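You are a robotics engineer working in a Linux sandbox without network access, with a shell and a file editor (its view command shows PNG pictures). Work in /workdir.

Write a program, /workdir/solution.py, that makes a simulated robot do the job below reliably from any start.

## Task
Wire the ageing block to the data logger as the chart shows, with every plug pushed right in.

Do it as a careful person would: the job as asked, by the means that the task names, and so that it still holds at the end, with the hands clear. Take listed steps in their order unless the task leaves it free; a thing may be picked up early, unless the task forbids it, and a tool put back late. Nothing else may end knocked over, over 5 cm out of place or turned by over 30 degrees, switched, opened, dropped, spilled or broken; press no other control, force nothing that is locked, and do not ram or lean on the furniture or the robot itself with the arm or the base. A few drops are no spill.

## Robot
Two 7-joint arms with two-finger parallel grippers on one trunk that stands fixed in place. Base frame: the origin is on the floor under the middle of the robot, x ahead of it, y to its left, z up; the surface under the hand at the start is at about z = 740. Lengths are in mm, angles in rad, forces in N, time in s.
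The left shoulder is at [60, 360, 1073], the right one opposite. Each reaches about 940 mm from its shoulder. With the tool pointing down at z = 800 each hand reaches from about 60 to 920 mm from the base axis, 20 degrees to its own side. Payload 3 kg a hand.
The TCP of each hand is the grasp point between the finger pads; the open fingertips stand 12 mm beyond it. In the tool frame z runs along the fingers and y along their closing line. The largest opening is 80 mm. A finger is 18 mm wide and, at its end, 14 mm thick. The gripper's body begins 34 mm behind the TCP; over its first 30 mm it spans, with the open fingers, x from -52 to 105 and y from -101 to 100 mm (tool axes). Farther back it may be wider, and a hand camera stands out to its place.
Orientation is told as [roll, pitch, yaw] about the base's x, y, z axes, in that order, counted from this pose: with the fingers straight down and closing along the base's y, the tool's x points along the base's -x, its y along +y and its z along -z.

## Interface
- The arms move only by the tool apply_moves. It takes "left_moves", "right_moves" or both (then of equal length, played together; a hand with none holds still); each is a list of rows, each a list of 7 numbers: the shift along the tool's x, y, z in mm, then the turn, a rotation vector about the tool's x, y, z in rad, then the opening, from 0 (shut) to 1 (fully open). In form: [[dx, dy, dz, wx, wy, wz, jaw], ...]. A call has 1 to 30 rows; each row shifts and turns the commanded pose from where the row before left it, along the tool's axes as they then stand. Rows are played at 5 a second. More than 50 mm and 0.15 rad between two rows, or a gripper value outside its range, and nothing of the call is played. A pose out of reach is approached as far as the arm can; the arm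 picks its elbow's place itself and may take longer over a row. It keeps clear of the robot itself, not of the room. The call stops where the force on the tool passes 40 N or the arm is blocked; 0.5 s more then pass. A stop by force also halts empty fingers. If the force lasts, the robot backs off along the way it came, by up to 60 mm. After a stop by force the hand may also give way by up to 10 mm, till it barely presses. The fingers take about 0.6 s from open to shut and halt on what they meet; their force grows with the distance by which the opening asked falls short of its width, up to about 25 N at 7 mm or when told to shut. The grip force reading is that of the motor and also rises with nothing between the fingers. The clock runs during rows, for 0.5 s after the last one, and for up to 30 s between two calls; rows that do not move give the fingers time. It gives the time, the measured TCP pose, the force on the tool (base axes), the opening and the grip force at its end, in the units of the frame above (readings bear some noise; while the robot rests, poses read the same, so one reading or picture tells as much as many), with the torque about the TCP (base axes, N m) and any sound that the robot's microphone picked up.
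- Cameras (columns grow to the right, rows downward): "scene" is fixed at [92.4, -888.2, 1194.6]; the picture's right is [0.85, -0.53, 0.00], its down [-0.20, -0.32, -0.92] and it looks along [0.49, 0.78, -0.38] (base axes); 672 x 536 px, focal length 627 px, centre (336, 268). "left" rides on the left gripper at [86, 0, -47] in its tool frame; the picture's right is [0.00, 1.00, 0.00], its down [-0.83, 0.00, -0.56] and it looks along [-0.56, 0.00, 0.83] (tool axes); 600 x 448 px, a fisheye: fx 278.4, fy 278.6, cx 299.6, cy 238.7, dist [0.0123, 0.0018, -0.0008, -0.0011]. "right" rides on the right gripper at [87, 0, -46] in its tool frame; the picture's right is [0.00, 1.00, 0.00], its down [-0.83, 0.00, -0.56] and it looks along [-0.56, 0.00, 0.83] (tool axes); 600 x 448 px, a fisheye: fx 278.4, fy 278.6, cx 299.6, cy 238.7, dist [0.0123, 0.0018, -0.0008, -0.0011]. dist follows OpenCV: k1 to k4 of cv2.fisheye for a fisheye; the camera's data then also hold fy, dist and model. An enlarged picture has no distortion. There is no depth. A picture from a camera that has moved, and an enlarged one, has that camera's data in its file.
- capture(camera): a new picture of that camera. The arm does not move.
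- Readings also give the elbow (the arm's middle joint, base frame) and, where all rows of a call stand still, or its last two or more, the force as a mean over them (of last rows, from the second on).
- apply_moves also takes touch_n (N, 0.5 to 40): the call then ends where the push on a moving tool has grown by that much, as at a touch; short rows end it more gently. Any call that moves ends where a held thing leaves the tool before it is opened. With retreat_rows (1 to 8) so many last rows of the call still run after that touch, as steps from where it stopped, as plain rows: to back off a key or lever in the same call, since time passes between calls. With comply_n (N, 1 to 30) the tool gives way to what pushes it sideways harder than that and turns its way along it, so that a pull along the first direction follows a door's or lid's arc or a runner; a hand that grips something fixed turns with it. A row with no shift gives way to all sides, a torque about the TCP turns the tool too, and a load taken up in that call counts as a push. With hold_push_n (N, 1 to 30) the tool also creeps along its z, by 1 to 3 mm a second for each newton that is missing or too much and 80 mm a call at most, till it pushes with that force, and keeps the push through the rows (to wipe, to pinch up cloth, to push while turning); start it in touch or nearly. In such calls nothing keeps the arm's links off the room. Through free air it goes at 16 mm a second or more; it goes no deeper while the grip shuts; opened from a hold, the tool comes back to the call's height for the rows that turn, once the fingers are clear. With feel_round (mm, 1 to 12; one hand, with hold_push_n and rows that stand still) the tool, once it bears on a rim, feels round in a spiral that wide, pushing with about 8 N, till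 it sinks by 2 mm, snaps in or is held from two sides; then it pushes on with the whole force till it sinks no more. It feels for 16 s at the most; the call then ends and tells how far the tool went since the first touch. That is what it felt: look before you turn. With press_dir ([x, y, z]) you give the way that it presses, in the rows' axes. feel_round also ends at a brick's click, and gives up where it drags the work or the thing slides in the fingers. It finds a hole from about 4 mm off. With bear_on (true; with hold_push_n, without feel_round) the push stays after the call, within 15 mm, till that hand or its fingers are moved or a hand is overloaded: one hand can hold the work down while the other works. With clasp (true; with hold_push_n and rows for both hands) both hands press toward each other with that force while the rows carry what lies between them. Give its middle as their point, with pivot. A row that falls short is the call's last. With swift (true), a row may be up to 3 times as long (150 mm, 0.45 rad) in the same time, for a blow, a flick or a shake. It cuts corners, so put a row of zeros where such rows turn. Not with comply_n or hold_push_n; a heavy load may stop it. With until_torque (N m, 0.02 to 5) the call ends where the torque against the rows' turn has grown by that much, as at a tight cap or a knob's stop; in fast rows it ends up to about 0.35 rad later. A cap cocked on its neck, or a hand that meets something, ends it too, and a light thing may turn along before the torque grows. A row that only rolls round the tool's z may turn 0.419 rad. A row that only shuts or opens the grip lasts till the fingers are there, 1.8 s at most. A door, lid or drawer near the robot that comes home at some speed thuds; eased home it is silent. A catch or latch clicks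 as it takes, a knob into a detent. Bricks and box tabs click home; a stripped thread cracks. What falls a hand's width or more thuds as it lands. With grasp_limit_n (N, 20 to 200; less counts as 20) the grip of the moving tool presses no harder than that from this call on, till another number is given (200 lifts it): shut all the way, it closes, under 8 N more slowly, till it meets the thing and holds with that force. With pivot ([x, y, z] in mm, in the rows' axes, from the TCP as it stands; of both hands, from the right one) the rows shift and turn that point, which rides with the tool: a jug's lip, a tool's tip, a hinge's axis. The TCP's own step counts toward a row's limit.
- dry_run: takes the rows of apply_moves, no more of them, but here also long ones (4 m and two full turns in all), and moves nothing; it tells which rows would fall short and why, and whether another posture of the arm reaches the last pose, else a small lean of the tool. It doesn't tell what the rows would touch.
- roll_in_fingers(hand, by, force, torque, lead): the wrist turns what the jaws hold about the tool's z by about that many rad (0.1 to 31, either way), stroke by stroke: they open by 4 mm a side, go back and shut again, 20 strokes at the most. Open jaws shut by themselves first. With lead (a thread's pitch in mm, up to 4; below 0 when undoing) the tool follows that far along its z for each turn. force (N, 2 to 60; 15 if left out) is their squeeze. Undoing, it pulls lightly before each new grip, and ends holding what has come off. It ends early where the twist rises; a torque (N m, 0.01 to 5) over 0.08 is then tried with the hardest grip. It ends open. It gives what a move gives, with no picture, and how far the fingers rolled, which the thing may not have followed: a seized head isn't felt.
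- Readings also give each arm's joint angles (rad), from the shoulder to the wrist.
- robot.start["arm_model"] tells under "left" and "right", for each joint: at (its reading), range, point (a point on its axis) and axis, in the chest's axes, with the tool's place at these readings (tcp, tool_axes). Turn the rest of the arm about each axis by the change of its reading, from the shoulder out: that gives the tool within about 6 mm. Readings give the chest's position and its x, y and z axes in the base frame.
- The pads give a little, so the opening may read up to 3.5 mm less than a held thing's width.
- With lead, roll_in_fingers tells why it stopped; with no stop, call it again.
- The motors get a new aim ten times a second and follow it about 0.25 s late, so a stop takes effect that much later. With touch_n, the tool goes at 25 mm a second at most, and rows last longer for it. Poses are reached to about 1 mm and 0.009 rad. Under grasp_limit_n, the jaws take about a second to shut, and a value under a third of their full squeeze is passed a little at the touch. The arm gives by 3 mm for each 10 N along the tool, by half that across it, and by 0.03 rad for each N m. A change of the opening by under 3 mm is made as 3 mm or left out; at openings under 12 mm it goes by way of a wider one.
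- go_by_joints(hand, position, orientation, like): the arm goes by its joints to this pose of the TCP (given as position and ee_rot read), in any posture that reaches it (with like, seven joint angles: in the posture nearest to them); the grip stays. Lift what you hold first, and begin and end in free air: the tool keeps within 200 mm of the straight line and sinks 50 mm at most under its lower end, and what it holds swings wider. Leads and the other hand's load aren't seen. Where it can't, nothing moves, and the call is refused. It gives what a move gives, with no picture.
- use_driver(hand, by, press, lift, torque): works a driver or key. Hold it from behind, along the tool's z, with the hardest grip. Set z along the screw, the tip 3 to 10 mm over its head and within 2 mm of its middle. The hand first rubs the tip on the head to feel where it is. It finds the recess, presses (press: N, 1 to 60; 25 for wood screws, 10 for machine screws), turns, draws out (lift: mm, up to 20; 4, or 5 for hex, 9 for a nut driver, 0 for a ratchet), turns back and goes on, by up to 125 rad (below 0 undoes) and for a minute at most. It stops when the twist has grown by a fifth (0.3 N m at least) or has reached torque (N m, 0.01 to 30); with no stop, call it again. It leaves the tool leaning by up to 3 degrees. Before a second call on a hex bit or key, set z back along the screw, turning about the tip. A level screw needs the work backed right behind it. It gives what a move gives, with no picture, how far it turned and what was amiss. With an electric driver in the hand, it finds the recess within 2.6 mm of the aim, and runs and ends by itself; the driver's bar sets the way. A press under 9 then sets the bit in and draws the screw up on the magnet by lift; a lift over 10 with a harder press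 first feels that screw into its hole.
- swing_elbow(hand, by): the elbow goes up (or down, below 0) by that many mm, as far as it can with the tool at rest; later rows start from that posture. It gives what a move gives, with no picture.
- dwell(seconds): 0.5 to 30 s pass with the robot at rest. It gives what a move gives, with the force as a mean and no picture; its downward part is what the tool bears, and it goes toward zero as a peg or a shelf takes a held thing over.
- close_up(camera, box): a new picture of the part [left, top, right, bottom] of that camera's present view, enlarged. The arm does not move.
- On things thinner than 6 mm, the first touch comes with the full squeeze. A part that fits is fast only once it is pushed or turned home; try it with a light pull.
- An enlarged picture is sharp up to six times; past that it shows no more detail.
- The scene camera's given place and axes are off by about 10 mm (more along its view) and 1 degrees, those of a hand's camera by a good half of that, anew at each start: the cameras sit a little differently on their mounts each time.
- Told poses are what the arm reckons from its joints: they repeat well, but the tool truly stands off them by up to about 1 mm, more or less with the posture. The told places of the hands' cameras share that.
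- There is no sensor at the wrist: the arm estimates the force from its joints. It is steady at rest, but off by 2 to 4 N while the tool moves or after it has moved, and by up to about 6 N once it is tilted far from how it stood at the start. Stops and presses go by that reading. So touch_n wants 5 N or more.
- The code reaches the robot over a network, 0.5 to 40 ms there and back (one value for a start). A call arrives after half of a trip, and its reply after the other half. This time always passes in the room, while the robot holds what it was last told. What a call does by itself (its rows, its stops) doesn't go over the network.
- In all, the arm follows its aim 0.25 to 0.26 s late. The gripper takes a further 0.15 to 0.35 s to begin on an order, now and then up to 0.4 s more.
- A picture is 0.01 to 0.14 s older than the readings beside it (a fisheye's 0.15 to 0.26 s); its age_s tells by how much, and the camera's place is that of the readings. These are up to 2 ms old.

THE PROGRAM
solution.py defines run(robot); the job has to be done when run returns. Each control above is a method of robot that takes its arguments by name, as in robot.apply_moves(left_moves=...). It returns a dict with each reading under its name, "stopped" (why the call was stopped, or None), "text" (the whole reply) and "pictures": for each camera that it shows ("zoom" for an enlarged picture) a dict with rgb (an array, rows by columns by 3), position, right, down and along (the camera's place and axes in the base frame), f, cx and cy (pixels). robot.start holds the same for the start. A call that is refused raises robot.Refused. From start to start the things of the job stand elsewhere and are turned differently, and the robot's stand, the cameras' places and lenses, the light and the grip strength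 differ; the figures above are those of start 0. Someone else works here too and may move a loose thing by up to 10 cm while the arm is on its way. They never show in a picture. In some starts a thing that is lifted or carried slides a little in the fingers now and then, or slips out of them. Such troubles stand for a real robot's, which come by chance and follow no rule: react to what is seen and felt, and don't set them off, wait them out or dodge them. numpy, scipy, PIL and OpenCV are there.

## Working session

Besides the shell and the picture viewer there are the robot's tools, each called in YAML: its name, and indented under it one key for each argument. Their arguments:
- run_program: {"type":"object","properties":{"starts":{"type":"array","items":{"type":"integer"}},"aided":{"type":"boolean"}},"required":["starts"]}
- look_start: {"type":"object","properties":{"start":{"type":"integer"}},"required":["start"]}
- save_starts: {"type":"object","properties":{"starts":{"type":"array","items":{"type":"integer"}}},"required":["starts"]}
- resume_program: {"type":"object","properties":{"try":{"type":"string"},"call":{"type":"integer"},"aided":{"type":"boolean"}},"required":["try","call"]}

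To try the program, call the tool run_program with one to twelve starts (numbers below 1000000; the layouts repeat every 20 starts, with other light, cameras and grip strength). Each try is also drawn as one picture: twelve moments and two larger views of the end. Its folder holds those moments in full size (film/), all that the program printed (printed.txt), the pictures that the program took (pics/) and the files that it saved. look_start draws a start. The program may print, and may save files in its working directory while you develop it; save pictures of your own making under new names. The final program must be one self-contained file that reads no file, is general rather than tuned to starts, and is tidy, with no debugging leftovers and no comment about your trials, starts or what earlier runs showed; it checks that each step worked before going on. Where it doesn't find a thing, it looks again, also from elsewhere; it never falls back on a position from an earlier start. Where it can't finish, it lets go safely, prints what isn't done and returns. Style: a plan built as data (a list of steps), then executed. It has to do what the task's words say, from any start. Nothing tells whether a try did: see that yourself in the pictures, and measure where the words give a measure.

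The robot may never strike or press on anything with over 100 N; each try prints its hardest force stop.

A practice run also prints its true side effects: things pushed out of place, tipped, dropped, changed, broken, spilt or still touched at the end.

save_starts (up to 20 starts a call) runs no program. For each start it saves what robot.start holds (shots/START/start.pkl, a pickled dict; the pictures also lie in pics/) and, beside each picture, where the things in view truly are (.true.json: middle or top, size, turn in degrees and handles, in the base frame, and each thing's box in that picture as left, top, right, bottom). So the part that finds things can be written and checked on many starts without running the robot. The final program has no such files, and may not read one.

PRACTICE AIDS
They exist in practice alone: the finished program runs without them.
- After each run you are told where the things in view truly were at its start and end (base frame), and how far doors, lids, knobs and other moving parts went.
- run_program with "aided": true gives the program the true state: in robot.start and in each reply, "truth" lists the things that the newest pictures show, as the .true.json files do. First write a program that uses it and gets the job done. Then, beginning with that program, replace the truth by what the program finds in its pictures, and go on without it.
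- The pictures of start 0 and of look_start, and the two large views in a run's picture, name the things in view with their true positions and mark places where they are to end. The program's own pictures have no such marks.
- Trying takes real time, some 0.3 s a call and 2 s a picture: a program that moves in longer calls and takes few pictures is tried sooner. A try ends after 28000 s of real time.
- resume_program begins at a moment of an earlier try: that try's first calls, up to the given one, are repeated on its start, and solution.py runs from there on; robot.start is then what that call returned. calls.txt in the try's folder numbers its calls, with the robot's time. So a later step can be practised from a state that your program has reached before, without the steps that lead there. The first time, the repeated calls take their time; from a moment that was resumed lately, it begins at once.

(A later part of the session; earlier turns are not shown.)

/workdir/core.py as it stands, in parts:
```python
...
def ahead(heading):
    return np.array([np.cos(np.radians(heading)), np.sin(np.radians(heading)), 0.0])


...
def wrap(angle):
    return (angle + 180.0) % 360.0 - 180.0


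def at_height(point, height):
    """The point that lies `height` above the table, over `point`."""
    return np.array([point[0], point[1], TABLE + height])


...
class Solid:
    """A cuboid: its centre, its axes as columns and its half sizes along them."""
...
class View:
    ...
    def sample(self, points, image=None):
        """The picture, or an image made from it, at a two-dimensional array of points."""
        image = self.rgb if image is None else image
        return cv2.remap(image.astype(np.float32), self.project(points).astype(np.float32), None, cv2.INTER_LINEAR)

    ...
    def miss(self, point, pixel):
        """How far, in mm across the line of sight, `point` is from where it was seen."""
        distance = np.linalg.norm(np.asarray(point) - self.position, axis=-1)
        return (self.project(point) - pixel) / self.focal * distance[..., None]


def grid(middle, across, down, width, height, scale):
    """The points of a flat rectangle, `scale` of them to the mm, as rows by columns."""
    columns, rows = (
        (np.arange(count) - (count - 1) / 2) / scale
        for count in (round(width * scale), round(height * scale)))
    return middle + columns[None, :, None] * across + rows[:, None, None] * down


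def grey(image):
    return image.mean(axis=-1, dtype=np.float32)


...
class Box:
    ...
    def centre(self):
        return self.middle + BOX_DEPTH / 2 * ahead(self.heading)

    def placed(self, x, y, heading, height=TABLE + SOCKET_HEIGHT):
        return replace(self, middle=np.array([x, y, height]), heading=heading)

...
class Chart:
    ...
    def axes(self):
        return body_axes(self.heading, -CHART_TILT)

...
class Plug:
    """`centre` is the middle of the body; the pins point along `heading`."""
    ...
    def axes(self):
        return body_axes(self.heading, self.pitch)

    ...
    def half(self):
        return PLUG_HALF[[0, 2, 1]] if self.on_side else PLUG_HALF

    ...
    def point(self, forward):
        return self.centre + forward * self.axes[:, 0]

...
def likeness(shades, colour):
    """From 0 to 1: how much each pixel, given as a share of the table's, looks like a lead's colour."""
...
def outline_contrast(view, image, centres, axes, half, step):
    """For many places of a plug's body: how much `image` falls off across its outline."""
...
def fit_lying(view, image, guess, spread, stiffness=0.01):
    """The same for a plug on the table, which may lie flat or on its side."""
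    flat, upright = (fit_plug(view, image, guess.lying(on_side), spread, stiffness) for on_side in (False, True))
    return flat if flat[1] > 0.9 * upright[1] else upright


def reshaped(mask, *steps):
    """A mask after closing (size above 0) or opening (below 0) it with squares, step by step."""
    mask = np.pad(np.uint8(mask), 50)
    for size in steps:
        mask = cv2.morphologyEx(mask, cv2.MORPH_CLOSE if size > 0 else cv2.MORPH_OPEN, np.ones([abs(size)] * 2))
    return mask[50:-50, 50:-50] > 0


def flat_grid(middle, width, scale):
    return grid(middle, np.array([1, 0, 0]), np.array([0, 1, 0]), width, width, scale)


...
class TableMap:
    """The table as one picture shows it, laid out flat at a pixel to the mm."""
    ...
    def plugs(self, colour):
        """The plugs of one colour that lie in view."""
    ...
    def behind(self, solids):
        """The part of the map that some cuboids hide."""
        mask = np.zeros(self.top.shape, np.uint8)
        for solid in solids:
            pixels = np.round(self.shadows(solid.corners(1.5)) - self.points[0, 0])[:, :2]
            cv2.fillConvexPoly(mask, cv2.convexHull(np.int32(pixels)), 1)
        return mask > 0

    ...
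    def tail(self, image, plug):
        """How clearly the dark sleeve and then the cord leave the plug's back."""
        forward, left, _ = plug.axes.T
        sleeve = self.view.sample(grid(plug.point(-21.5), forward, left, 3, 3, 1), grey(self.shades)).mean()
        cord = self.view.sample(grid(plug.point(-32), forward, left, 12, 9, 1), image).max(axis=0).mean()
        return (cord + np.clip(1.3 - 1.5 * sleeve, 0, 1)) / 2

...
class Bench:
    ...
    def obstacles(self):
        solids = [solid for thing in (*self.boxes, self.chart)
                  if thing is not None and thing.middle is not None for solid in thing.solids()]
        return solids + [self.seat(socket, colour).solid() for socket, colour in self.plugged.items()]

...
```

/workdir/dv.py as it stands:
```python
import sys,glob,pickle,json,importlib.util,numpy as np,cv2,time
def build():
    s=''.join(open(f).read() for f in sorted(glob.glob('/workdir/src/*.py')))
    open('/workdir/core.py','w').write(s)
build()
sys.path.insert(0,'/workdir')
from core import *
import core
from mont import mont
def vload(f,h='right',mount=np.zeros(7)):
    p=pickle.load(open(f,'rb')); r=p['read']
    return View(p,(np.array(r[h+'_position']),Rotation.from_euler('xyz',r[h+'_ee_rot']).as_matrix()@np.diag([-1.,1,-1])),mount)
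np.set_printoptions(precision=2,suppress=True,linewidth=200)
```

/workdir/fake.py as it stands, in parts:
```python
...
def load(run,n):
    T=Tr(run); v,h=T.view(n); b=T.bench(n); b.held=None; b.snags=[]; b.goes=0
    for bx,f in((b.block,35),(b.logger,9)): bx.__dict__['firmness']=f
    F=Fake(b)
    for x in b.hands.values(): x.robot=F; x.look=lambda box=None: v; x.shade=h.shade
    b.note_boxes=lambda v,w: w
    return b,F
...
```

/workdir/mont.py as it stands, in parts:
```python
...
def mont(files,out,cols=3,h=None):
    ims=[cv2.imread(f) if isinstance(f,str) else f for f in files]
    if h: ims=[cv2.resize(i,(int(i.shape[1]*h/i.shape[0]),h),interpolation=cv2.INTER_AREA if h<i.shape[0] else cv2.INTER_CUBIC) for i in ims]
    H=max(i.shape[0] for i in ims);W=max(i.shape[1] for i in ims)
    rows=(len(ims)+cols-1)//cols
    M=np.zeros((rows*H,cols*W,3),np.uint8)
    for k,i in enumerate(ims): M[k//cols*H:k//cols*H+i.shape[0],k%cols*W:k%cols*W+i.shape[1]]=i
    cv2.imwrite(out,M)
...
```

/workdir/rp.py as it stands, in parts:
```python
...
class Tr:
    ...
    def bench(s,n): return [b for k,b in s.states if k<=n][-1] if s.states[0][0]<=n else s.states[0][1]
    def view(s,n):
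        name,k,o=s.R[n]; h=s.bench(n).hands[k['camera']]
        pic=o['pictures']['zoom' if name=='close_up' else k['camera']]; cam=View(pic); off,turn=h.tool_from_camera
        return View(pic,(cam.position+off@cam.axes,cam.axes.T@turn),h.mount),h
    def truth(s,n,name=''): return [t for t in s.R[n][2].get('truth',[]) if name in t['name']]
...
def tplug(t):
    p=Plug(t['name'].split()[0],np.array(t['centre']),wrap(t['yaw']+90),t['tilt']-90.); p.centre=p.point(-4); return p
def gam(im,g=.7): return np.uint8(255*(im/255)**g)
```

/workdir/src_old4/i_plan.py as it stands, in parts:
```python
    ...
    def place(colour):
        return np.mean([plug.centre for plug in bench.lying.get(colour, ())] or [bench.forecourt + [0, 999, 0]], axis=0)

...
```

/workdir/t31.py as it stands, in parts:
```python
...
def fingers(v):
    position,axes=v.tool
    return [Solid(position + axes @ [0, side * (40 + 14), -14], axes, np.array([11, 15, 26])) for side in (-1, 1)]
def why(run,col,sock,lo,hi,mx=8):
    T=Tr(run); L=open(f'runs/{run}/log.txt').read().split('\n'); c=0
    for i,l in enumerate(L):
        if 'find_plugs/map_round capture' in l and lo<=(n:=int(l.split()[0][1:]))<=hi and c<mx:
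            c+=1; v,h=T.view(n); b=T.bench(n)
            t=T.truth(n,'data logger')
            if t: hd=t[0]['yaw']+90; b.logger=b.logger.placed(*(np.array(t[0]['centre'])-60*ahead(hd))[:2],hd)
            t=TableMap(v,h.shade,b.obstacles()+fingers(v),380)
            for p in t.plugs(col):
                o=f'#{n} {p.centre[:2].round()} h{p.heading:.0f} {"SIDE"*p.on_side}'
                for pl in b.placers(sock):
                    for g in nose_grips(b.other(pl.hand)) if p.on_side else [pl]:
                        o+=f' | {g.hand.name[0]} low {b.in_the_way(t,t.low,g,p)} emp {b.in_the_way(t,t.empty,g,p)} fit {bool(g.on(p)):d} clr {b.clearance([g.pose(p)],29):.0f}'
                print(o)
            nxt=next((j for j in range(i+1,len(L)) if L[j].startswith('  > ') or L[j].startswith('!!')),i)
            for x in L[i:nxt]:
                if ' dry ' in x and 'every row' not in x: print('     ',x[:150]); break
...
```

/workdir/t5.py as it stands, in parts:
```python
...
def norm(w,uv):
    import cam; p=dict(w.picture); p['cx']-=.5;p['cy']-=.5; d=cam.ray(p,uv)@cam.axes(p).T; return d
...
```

View /workdir/v/m.png

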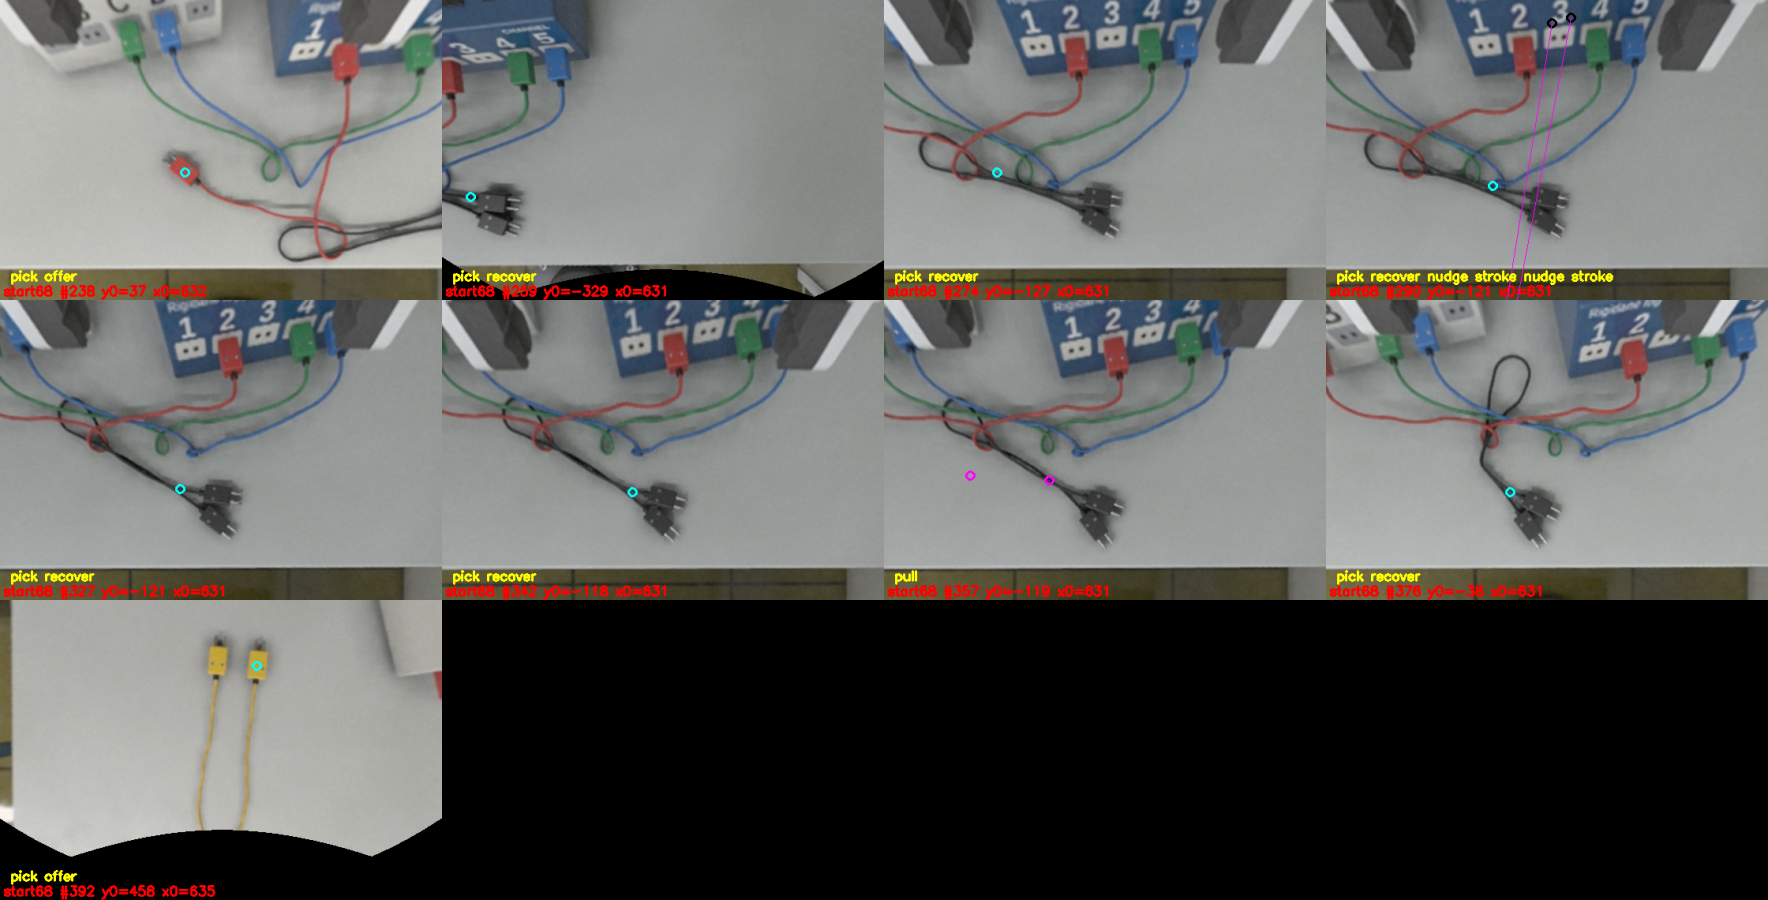

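```bash
cd /workdir && cat t26.py | head -40; cat t27.py | head -30
```

```text
from rp import *
import os
from multiprocessing import Pool
def fingers(v):
    position,axes=v.tool
    return [Solid(position + axes @ [0, side * (40 + 14), -14], axes, np.array([11, 15, 26])) for side in (-1, 1)]
def job(run):
    out=[]
    try: T=Tr(run); T.states[0]
    except Exception: return out
    for l in open(f'runs/{run}/log.txt'):
        if 'map_round capture' in l:
            n=int(l.split()[0][1:])
            try: v,h=T.view(n); b=T.bench(n); t=TableMap(v,h.shade,b.obstacles()+fingers(v),380)
            except Exception as e: continue
            for c in ('black','blue','yellow'):
                tr=[tplug(x) for x in T.truth(n,c+' plug')]
                for p in t.plugs(c):
                    ok=any(np.linalg.norm(q.centre-p.centre)<14 for q in tr)
                    img=likeness(t.flat,c); s=Solid(p.centre,p.axes,p.half)
                    ring=t.behind([Solid(p.centre,p.axes,p.half+[9,9,0])])&~t.behind([Solid(p.centre,p.axes,p.half+[2,2,0])])
                    im=likeness(t.shades,c)
                    con=outline_contrast(v,im,p.centre[None],p.axes[None],p.half,.7)[0]
                    out.append((run,n,c,ok,con,t.tail(im,p),img[ring].mean(),img[t.behind([s])].mean(),np.linalg.norm((p.centre-v.position)[:2]),t.top[ring].mean(),*p.centre[:2]))
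    return out
runs=[r for r in sorted(os.listdir('runs')) if r[:3] in('024','025','026','031')]
print(len(runs))
with Pool(2) as P: R=sum(P.map(job,runs),[])
pickle.dump(R,open('det.pkl','wb'))
for c in('black','blue','yellow'):
    for ok in(1,0):
        A=np.array([r[4:10] for r in R if r[2]==c and r[3]==ok])
        if len(A): print(c,ok,len(A),'con,tail,ring,in,dist,top\n',np.percentile(A,[0,5,50,95,100],axis=0))
from rp import *
R=pickle.load(open('det.pkl','rb'))
R=[r for r in R if r[2]=='black']
for name,f in (('ring<.5in',lambda r:r[6]<.5*r[7]),('ring<.45in',lambda r:r[6]<.45*r[7]),('top>.8',lambda r:r[9]>.8),('top>.9',lambda r:r[9]>.9),('both',lambda r:r[9]>.8 and r[6]<.55*r[7])):
    print(name,[sum(f(r) for r in R if r[3]==ok and (r[8]<260)==near) for ok in(1,0) for near in(1,0)],[sum(1 for r in R if r[3]==ok and (r[8]<260)==near) for ok in(1,0) for near in(1,0)])
ims=[];Ts={}
sel=[r for r in R if not r[3] and r[9]>0][:18]+[r for r in R if r[3] and (r[9]<.8 or r[6]>.55*r[7])][:14]
for r in sel:
    T=Ts.get(r[0]) or Ts.setdefault(r[0],Tr(r[0])); v,h=T.view(r[1])
    im=np.uint8(v.sample(flat_grid(at_height(r[10:12],3),150,1.3)))[...,::-1].copy(); im=gam(im)
    cv2.putText(im,f'{int(r[3])} c{r[4]:.2f} r{r[6]/r[7]:.2f} t{r[9]:.1f} d{r[8]:.0f}',(1,12),0,.42,(0,255,255),1); ims.append(im)
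mont(ims,'v/m.png',8)
```

```bash
cd /workdir && cat > t36.py <<'E'
"""black detection features, true vs false, and misses"""
from rp import *
import os
from multiprocessing import Pool
from t31 import fingers
def job(run):
    out=[]; miss=[]
    try: T=Tr(run); T.states[0]
    except Exception: return out,miss
    N=[int(l.split()[0][1:]) for l in open(f'runs/{run}/log.txt') if 'map_round capture' in l]
    if len(N)>45: N=N[::len(N)//45+1]
    for n in N:
        try: v,h=T.view(n); b=T.bench(n); t=TableMap(v,h.shade,b.obstacles()+fingers(v),380)
        except Exception as e: continue
        for c in sys.argv[1].split(','):
            tr=[tplug(x) for x in T.truth(n,c+' plug')]; im=likeness(t.shades,c); P=t.plugs(c)
            for p in P:
                ok=any(np.linalg.norm(q.centre-p.centre)<8 for q in tr)
                con=outline_contrast(v,im,p.centre[None],p.axes[None],p.half,.7)[0]
                f,l,u=p.axes.T; G=grid(p.centre+p.half[2]*u,f,l,2*p.half[0]-5,2*p.half[1]-4,1); top=v.sample(G,im); g=v.sample(G,grey(t.shades))
                out.append((run,n,c,ok,con,t.tail(im,p),top.mean(),np.percentile(top,10),g.std(),np.linalg.norm((p.centre-v.position)[:2]),p.on_side,*p.centre[:2]))
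            for q in tr:
                if q.centre[2]<760 and np.linalg.norm((q.centre-v.position)[:2])<200 and not t.at(t.hidden,q.centre) and not any(np.linalg.norm(q.centre-p.centre)<8 for p in P): miss.append((run,n,c,*q.centre))
    return out,miss
if __name__=='__main__':
    runs=[r for r in sorted(os.listdir('runs')) if r[:3] in sys.argv[2].split(',')]
    with Pool(2) as P: O=P.map(job,runs)
    R=sum([o[0] for o in O],[]); M=sum([o[1] for o in O],[])
    pickle.dump((R,M),open('det.pkl','wb'))
    for c in sys.argv[1].split(','):
        print(c,'missed',sum(m[2]==c for m in M))
        for ok in(1,0):
            A=np.array([r[4:11] for r in R if r[2]==c and r[3]==ok],float)
            if len(A): print(c,ok,len(A),'con,tail,mean,p10,std,dist,side\n',np.percentile(A,[0,2,10,50,90,98,100],axis=0))
E
time python t36.py black 034,038
```

```text
black missed 27
black 1 426 con,tail,mean,p10,std,dist,side
 [[  0.16   0.56   0.48   0.38   0.01   4.98   0.  ]
 [  0.17   0.85   0.66   0.54   0.05  25.01   0.  ]
 [  0.2    0.91   0.82   0.64   0.05  55.43   0.  ]
 [  0.26   0.98   0.93   0.81   0.06 180.96   0.  ]
 [  0.31   1.     0.97   0.92   0.09 385.96   0.  ]
 [  0.34   1.     0.98   0.96   0.11 431.36   1.  ]
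 [  0.37   1.     0.99   0.99   0.22 478.77   1.  ]]
black 0 65 con,tail,mean,p10,std,dist,side
 [[  0.15   0.5    0.2    0.     0.01  33.27   0.  ]
 [  0.15   0.53   0.23   0.01   0.02  35.46   0.  ]
 [  0.16   0.6    0.37   0.08   0.06  49.71   0.  ]
 [  0.2    0.79   0.7    0.39   0.13 127.73   1.  ]
 [  0.28   0.99   0.89   0.73   0.21 374.4    1.  ]
 [  0.41   1.     0.97   0.93   0.26 444.42   1.  ]
 [  0.42   1.     0.98   0.95   0.27 451.42   1.  ]]
real	3m39.021s
user	6m9.546s
sys	0m13.771s
```

```bash
cd /workdir && cat > t37.py <<'E'
from rp import *
R,M=pickle.load(open('det.pkl','rb'))
for name,f in (('p10>.5',lambda r:r[7]>.5),('p10/mean>.7',lambda r:r[7]>.7*r[6]),('>.75',lambda r:r[7]>.75*r[6]),('std<.11',lambda r:r[8]<.11),('std<.11&tail>.7',lambda r:r[8]<.11 and r[5]>.7),('p10>.5&tail>.75&std<.12',lambda r:r[7]>.5 and r[5]>.75 and r[8]<.12)):
    print(name,[sum(f(r) for r in R if r[3]==ok and (r[9]<260)==near) for ok in(1,0) for near in(1,0)],[sum(1 for r in R if r[3]==ok and (r[9]<260)==near) for ok in(1,0) for near in(1,0)])
ims=[];Ts={}
f=lambda r:r[7]>.5 and r[5]>.75 and r[8]<.12
sel=[(r[0],r[1],r[11:13],f'{int(r[3])} c{r[4]:.2f} t{r[5]:.1f} p{r[7]:.2f} s{r[8]:.2f}') for r in R if f(r)!=r[3] and r[9]<260][:18]+[(m[0],m[1],m[3:5],'miss '+m[0][-2:]) for m in M][::2]
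for run,n,p,txt in sel:
    T=Ts.get(run) or Ts.setdefault(run,Tr(run)); v,h=T.view(n)
    im=np.uint8(v.sample(flat_grid(at_height(p,6),130,1.5)))[...,::-1].copy(); im=gam(im)
    cv2.putText(im,txt,(1,12),0,.42,(0,255,255),1); ims.append(im)
mont(ims,'v/m.png',8)
E
python t37.py
```

```text
p10>.5 [np.int64(280), np.int64(141), np.int64(18), np.int64(10)] [284, 142, 53, 12]
p10/mean>.7 [np.int64(284), np.int64(124), np.int64(15), np.int64(9)] [284, 142, 53, 12]
>.75 [np.int64(283), np.int64(101), np.int64(14), np.int64(8)] [284, 142, 53, 12]
std<.11 [np.int64(275), np.int64(142), np.int64(21), np.int64(5)] [284, 142, 53, 12]
std<.11&tail>.7 [np.int64(274), np.int64(142), np.int64(16), np.int64(4)] [284, 142, 53, 12]
p10>.5&tail>.75&std<.12 [np.int64(276), np.int64(141), np.int64(15), np.int64(2)] [284, 142, 53, 12]
```

View /workdir/v/m.png

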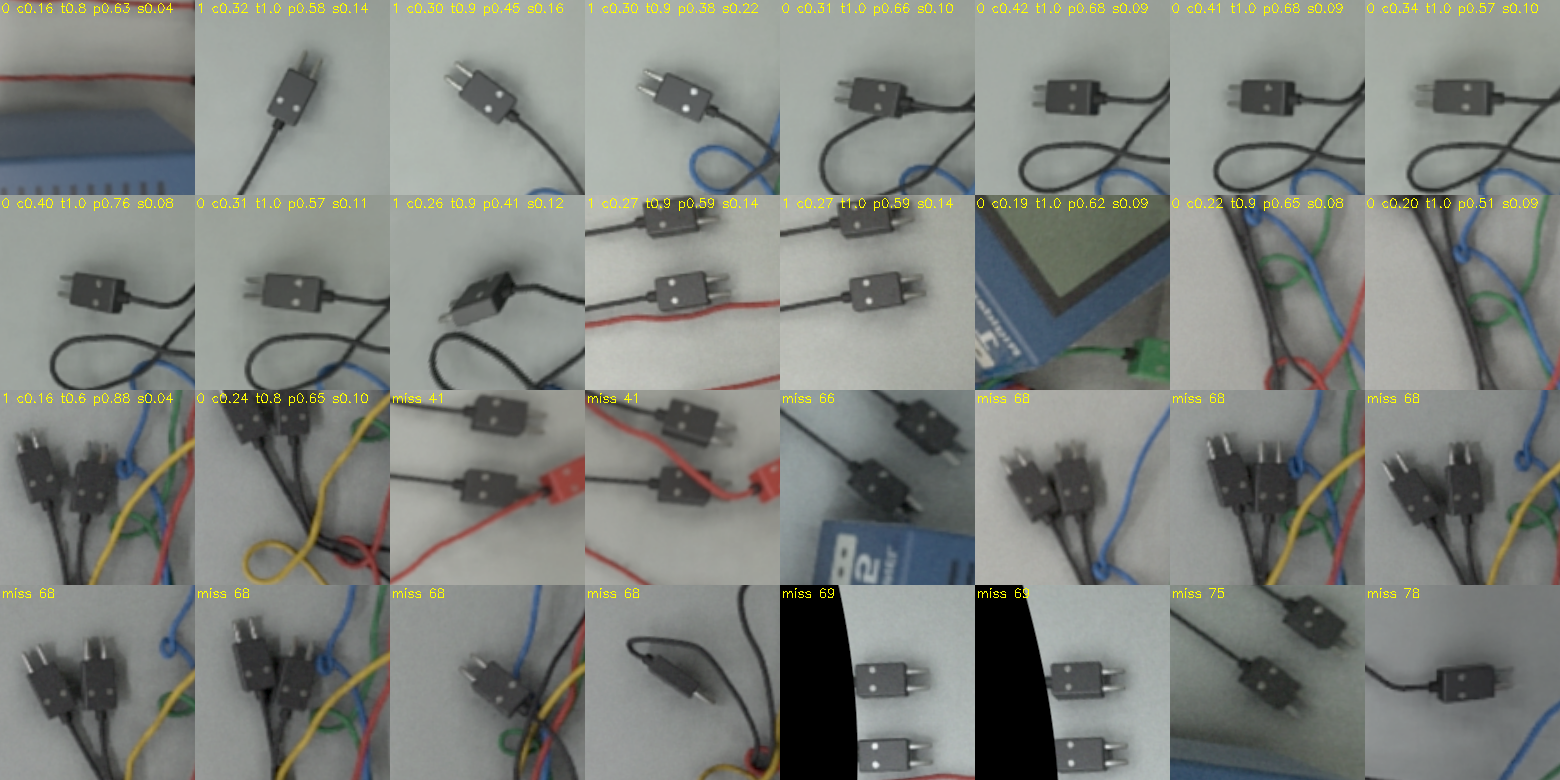

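```bash
cd /workdir && cat > t38.py <<'E'
"""all candidates with features"""
from rp import *
import os
from multiprocessing import Pool
from t31 import fingers
def cands(self,colour):
        image = likeness(self.shades, colour)
        flat = likeness(self.flat, colour)
        patch = reshaped((flat > 0.5) & self.top, 5)
        for _ in range(6):
            _, deepest, _, (column, row) = cv2.minMaxLoc(cv2.distanceTransform(np.uint8(patch), cv2.DIST_L2, 5))
            if deepest < 5.5: break
            guess = Plug(colour, at_height(self.points[row, column], PLUG_HEIGHT / 2), 0.0)
            plug, contrast = fit_lying(self.view, image, guess, (9, 9, 0, 62, 0), stiffness=0.0)
            ends = [self.tail(image, replace(plug, heading=plug.heading + turn)) for turn in (0, 180)]
            p=replace(plug, heading=wrap(plug.heading + 180 * np.argmax(ends))); v=self.view
            body, near, far = (self.behind([Solid(plug.centre, plug.axes, plug.half + [margin, margin, 0])]) for margin in (0, 2, 9))
            ring = far & ~near & ~self.hidden
            f,l,u=p.axes.T; G=grid(p.centre+p.half[2]*u,f,l,2*p.half[0]-5,2*p.half[1]-4,1); top=v.sample(G,image)
            yield p,dict(con=contrast,con2=outline_contrast(v,image,p.centre[None],p.axes[None],p.half,2.2)[0],tail=max(ends),tail2=min(ends),
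               vis=ring.sum()/(far&~near).sum(),top=self.top[ring].mean() if ring.any() else 0,ring=flat[ring].mean()/flat[body].mean() if ring.any() else 1,mean=top.mean(),p10=np.percentile(top,10),deep=deepest,side=p.on_side)
            patch &= ~self.behind([Solid(place.centre, place.axes, place.half) for place in (guess, plug)])
def job(run):
    out=[]; miss=[]
    try: T=Tr(run); T.states[0]
    except Exception: return out,miss
    N=[int(l.split()[0][1:]) for l in open(f'runs/{run}/log.txt') if 'map_round capture' in l]
    if len(N)>30: N=N[::len(N)//30+1]
    for n in N:
        try: v,h=T.view(n); b=T.bench(n)
        except Exception as e: continue
        t=T.truth(n,'data logger')
        if t: hd=t[0]['yaw']+90; b.logger=b.logger.placed(*(np.array(t[0]['centre'])-60*ahead(hd))[:2],hd)
        t=TableMap(v,h.shade,b.obstacles()+fingers(v),380)
        for c in sys.argv[1].split(','):
            tr=[np.array(x['centre']) for x in T.truth(n,c+' plug')]; P=list(cands(t,c))
            for p,F in P:
                e=min([np.linalg.norm(q-p.point(4)) for q in tr],default=99)
                out.append(dict(F,run=run,n=n,c=c,err=e,dist=np.linalg.norm((p.centre-v.position)[:2]),x=p.centre[0],y=p.centre[1],h=p.heading))
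            for q in tr:
                if q[2]<760 and np.linalg.norm((q-v.position)[:2])<200 and not t.at(t.hidden,q) and not any(np.linalg.norm(q-p.point(4))<10 for p,_ in P): miss.append((run,n,c,*q))
    return out,miss
if __name__=='__main__':
    runs=[r for r in sorted(os.listdir('runs')) if r[:3] in sys.argv[2].split(',')]
    with Pool(2) as P: O=P.map(job,runs)
    pickle.dump((sum([o[0] for o in O],[]),sum([o[1] for o in O],[])),open('det.pkl','wb'))
E
time python t38.py black,blue,green 034,038; cat > t39.py <<'E'
from rp import *
R,M=pickle.load(open('det.pkl','rb'))
R=[r for r in R if r['dist']<270]
K='con con2 tail vis top ring mean p10 deep'.split()
for c in('black','blue','green'):
  print(c,'no cand',sum(m[2]==c for m in M))
  for ok in(1,0):
    A=np.array([[r[k] for k in K] for r in R if r['c']==c and (r['err']<6 if ok else r['err']>14)],float)
    print(c,ok,len(A),K); 
    if len(A): print(np.percentile(A,[0,1,5,50] if ok else [50,90,97,100],axis=0))
E
python t39.py
```

```text
black no cand 15
black 1 256 ['con', 'con2', 'tail', 'vis', 'top', 'ring', 'mean', 'p10', 'deep']
[[ 0.11  0.19  0.22  0.39  0.65  0.11  0.48  0.39  6.  ]
 [ 0.16  0.29  0.68  0.54  0.93  0.12  0.58  0.51  7.74]
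 [ 0.18  0.34  0.89  0.94  1.    0.16  0.72  0.62 10.6 ]
 [ 0.27  0.53  0.98  1.    1.    0.31  0.94  0.84 12.98]]
black 0 460 ['con', 'con2', 'tail', 'vis', 'top', 'ring', 'mean', 'p10', 'deep']
[[ 0.13  0.24  0.72  1.    1.    0.74  0.65  0.53  8.  ]
 [ 0.22  0.36  0.97  1.    1.    1.01  0.94  0.85 14.  ]
 [ 0.27  0.44  1.    1.    1.    1.14  1.    1.   22.  ]
 [ 0.41  0.66  1.    1.    1.    1.37  1.    1.   45.  ]]
blue no cand 0
blue 1 242 ['con', 'con2', 'tail', 'vis', 'top', 'ring', 'mean', 'p10', 'deep']
[[ 0.15  0.31  0.5   0.58  1.    0.01  0.29  0.    6.  ]
 [ 0.19  0.5   0.59  0.7   1.    0.02  0.76  0.58  7.8 ]
 [ 0.2   0.53  0.72  0.97  1.    0.02  0.8   0.65 10.8 ]
 [ 0.29  0.72  0.82  1.    1.    0.04  0.94  0.79 11.79]]
blue 0 17 ['con', 'con2', 'tail', 'vis', 'top', 'ring', 'mean', 'p10', 'deep']
[[ 0.13  0.31  0.32  1.    1.    0.21  0.15  0.    6.  ]
 [ 0.21  0.54  0.85  1.    1.    0.37  0.94  0.82 11.44]
 [ 0.24  0.61  0.86  1.    1.    0.46  0.96  0.86 13.41]
 [ 0.24  0.64  0.87  1.    1.    0.48  0.96  0.87 13.79]]
green no cand 2
green 1 153 ['con', 'con2', 'tail', 'vis', 'top', 'ring', 'mean', 'p10', 'deep']
[[ 0.16  0.4   0.52  0.68  0.74  0.01  0.28  0.    6.39]
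 [ 0.18  0.46  0.54  0.8   0.92  0.02  0.63  0.1   8.5 ]
 [ 0.21  0.51  0.58  0.83  1.    0.02  0.77  0.22  9.  ]
 [ 0.35  0.85  0.85  1.    1.    0.03  0.97  0.89 12.  ]]
green 0 6 ['con', 'con2', 'tail', 'vis', 'top', 'ring', 'mean', 'p10', 'deep']
[[0.16 0.32 0.57 1.   1.   0.26 0.29 0.01 5.9 ]
 [0.23 0.52 0.67 1.   1.   0.37 0.45 0.04 7.2 ]
 [0.26 0.62 0.7  1.   1.   0.38 0.5  0.04 7.76]
 [0.27 0.66 0.71 1.   1.   0.38 0.52 0.05 8.  ]]/workdir/t38.py:21: RuntimeWarning: invalid value encountered in scalar divide
  vis=ring.sum()/(far&~near).sum(),top=self.top[ring].mean() if ring.any() else 0,ring=flat[ring].mean()/flat[body].mean() if ring.any() else 1,mean=top.mean(),p10=np.percentile(top,10),deep=deepest,side=p.on_side)
/workdir/t38.py:21: RuntimeWarning: Mean of empty slice.
  vis=ring.sum()/(far&~near).sum(),top=self.top[ring].mean() if ring.any() else 0,ring=flat[ring].mean()/flat[body].mean() if ring.any() else 1,mean=top.mean(),p10=np.percentile(top,10),deep=deepest,side=p.on_side)
numpy/_core/_methods.py:144: RuntimeWarning: invalid value encountered in scalar divide
  ret = ret.dtype.type(ret / rcount)
/workdir/t38.py:21: RuntimeWarning: invalid value encountered in scalar divide
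  vis=ring.sum()/(far&~near).sum(),top=self.top[ring].mean() if ring.any() else 0,ring=flat[ring].mean()/flat[body].mean() if ring.any() else 1,mean=top.mean(),p10=np.percentile(top,10),deep=deepest,side=p.on_side)
/workdir/t38.py:21: RuntimeWarning: Mean of empty slice.
  vis=ring.sum()/(far&~near).sum(),top=self.top[ring].mean() if ring.any() else 0,ring=flat[ring].mean()/flat[body].mean() if ring.any() else 1,mean=top.mean(),p10=np.percentile(top,10),deep=deepest,side=p.on_side)
numpy/_core/_methods.py:144: RuntimeWarning: invalid value encountered in scalar divide
  ret = ret.dtype.type(ret / rcount)

real	3m41.183s
user	6m40.432s
sys	0m14.632s
```

```bash
cd /workdir && cat > t40.py <<'E'
from rp import *
R,M=pickle.load(open('det.pkl','rb'))
R=[r for r in R if r['dist']<270 and not 6<=r['err']<=14]
def old(r): return r['con']>.15 and r['tail']>.5 and r['vis']>.5 and r['top']>.7 and r['ring']<.6
def mk(c2,fill,ring,tail): return lambda r:r['con2']>c2 and r['tail']>tail and r['vis']>.5 and r['top']>.7 and r['ring']<ring and r['p10']>fill*r['mean']
def cnt(f,c): return [sum(bool(f(r)) for r in R if r['c']==c and (r['err']<6)==ok) for ok in(1,0)]
print('all',cnt(lambda r:1,'black'),'old',cnt(old,'black'))
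for a in product((.25,.3),(.6,.7,.75),(.6,.7),(.5,.65)): print(a,cnt(mk(*a),'black'),cnt(mk(*a),'blue'),cnt(mk(*a),'green'))
f=mk(.28,.7,.68,.5)
sel=[(r['run'],r['n'],(r['x'],r['y']),r['h'],f"{int(r['err']<6)} c{r['con2']:.2f} t{r['tail']:.1f} p{r['p10']/r['mean']:.2f} r{r['ring']:.2f}") for r in R if r['c']=='black' and bool(f(r))!=(r['err']<6)][:24]+[(m[0],m[1],m[3:5],None,'miss '+m[0][-2:]) for m in M]
ims=[];Ts={}
for run,n,p,hd,txt in sel[:40]:
    T=Ts.get(run) or Ts.setdefault(run,Tr(run)); v,h=T.view(n)
    im=np.uint8(v.sample(flat_grid(at_height(p,6),130,1.5)))[...,::-1].copy(); im=gam(im)
    for r in R:
        if r['run']==run and r['n']==n and r['c']=='black':
            c=np.array([r['x']-p[0],r['y']-p[1]])*1.5+97; cv2.arrowedLine(im,np.int32(c),np.int32(c+25*ahead(r['h'])[:2]),(0,255,0) if f(r) else (0,0,255),1)
    cv2.putText(im,txt,(1,12),0,.42,(0,255,255),1); ims.append(im)
mont(ims,'v/m.png',8)
E
python t40.py 2>&1 | grep -v Warn | head -30
```

```text
all [256, 460] old [249, 39]
(0.25, 0.6, 0.6, 0.5) [250, 12] [240, 1] [143, 0]
(0.25, 0.6, 0.6, 0.65) [250, 11] [236, 1] [132, 0]
(0.25, 0.6, 0.7, 0.5) [251, 20] [240, 1] [143, 0]
(0.25, 0.6, 0.7, 0.65) [251, 17] [236, 1] [132, 0]
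(0.25, 0.7, 0.6, 0.5) [249, 7] [240, 1] [141, 0]
(0.25, 0.7, 0.6, 0.65) [249, 7] [236, 1] [131, 0]
(0.25, 0.7, 0.7, 0.5) [250, 13] [240, 1] [141, 0]
(0.25, 0.7, 0.7, 0.65) [250, 13] [236, 1] [131, 0]
(0.25, 0.75, 0.6, 0.5) [248, 6] [239, 1] [132, 0]
(0.25, 0.75, 0.6, 0.65) [248, 6] [235, 1] [125, 0]
(0.25, 0.75, 0.7, 0.5) [249, 12] [239, 1] [132, 0]
(0.25, 0.75, 0.7, 0.65) [249, 12] [235, 1] [125, 0]
(0.3, 0.6, 0.6, 0.5) [248, 7] [240, 1] [143, 0]
(0.3, 0.6, 0.6, 0.65) [248, 7] [236, 1] [132, 0]
(0.3, 0.6, 0.7, 0.5) [248, 10] [240, 1] [143, 0]
(0.3, 0.6, 0.7, 0.65) [248, 10] [236, 1] [132, 0]
(0.3, 0.7, 0.6, 0.5) [247, 4] [240, 1] [141, 0]
(0.3, 0.7, 0.6, 0.65) [247, 4] [236, 1] [131, 0]
(0.3, 0.7, 0.7, 0.5) [247, 7] [240, 1] [141, 0]
(0.3, 0.7, 0.7, 0.65) [247, 7] [236, 1] [131, 0]
(0.3, 0.75, 0.6, 0.5) [246, 3] [239, 1] [132, 0]
(0.3, 0.75, 0.6, 0.65) [246, 3] [235, 1] [125, 0]
(0.3, 0.75, 0.7, 0.5) [246, 6] [239, 1] [132, 0]
(0.3, 0.75, 0.7, 0.65) [246, 6] [235, 1] [125, 0]
```

```bash
cd /workdir; ls; wc -l src/*.py
```

```text
__pycache__
aid1.py
ba0.py
cam.py
core.py
data
det.pkl
devlib.py
devrun.py
dv.py
e1.py
ed.py
fake.py
lay.py
lays.py
lg
lgn
lint.py
mont.py
obs.pkl
ov.py
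ov2.py
pics
prof.py
rec.py
replay.py
rp.py
runs
shots
sm
sm2
solution.py
src
src_old1
src_old2
src_old3
src_old4
src_old5
start0
t1.py
t10.py
t11.py
t12.py
t13.py
t14.py
t15.py
t16.py
t17.py
t18.py
t19.py
t2.py
t20.py
t21.py
t22.py
t23.py
t24.py
t25.py
t26.py
t27.py
t28.py
t29.py
t3.py
t30.py
t31.py
t32.py
t33.py
t34.py
t35.py
t36.py
t37.py
t38.py
t39.py
t4.py
t40.py
t5.py
t6.py
t7.py
t8.py
t9.py
v
x0.npy
x1.py
zooms.pkl
  211 src/a_base.py
  177 src/b_boxes.py
   83 src/c_chart.py
  217 src/d_leads.py
  203 src/e_hand.py
  224 src/f_bench.py
  389 src/g_fetch.py
  281 src/h_wiring.py
   69 src/i_plan.py
 1854 total
```

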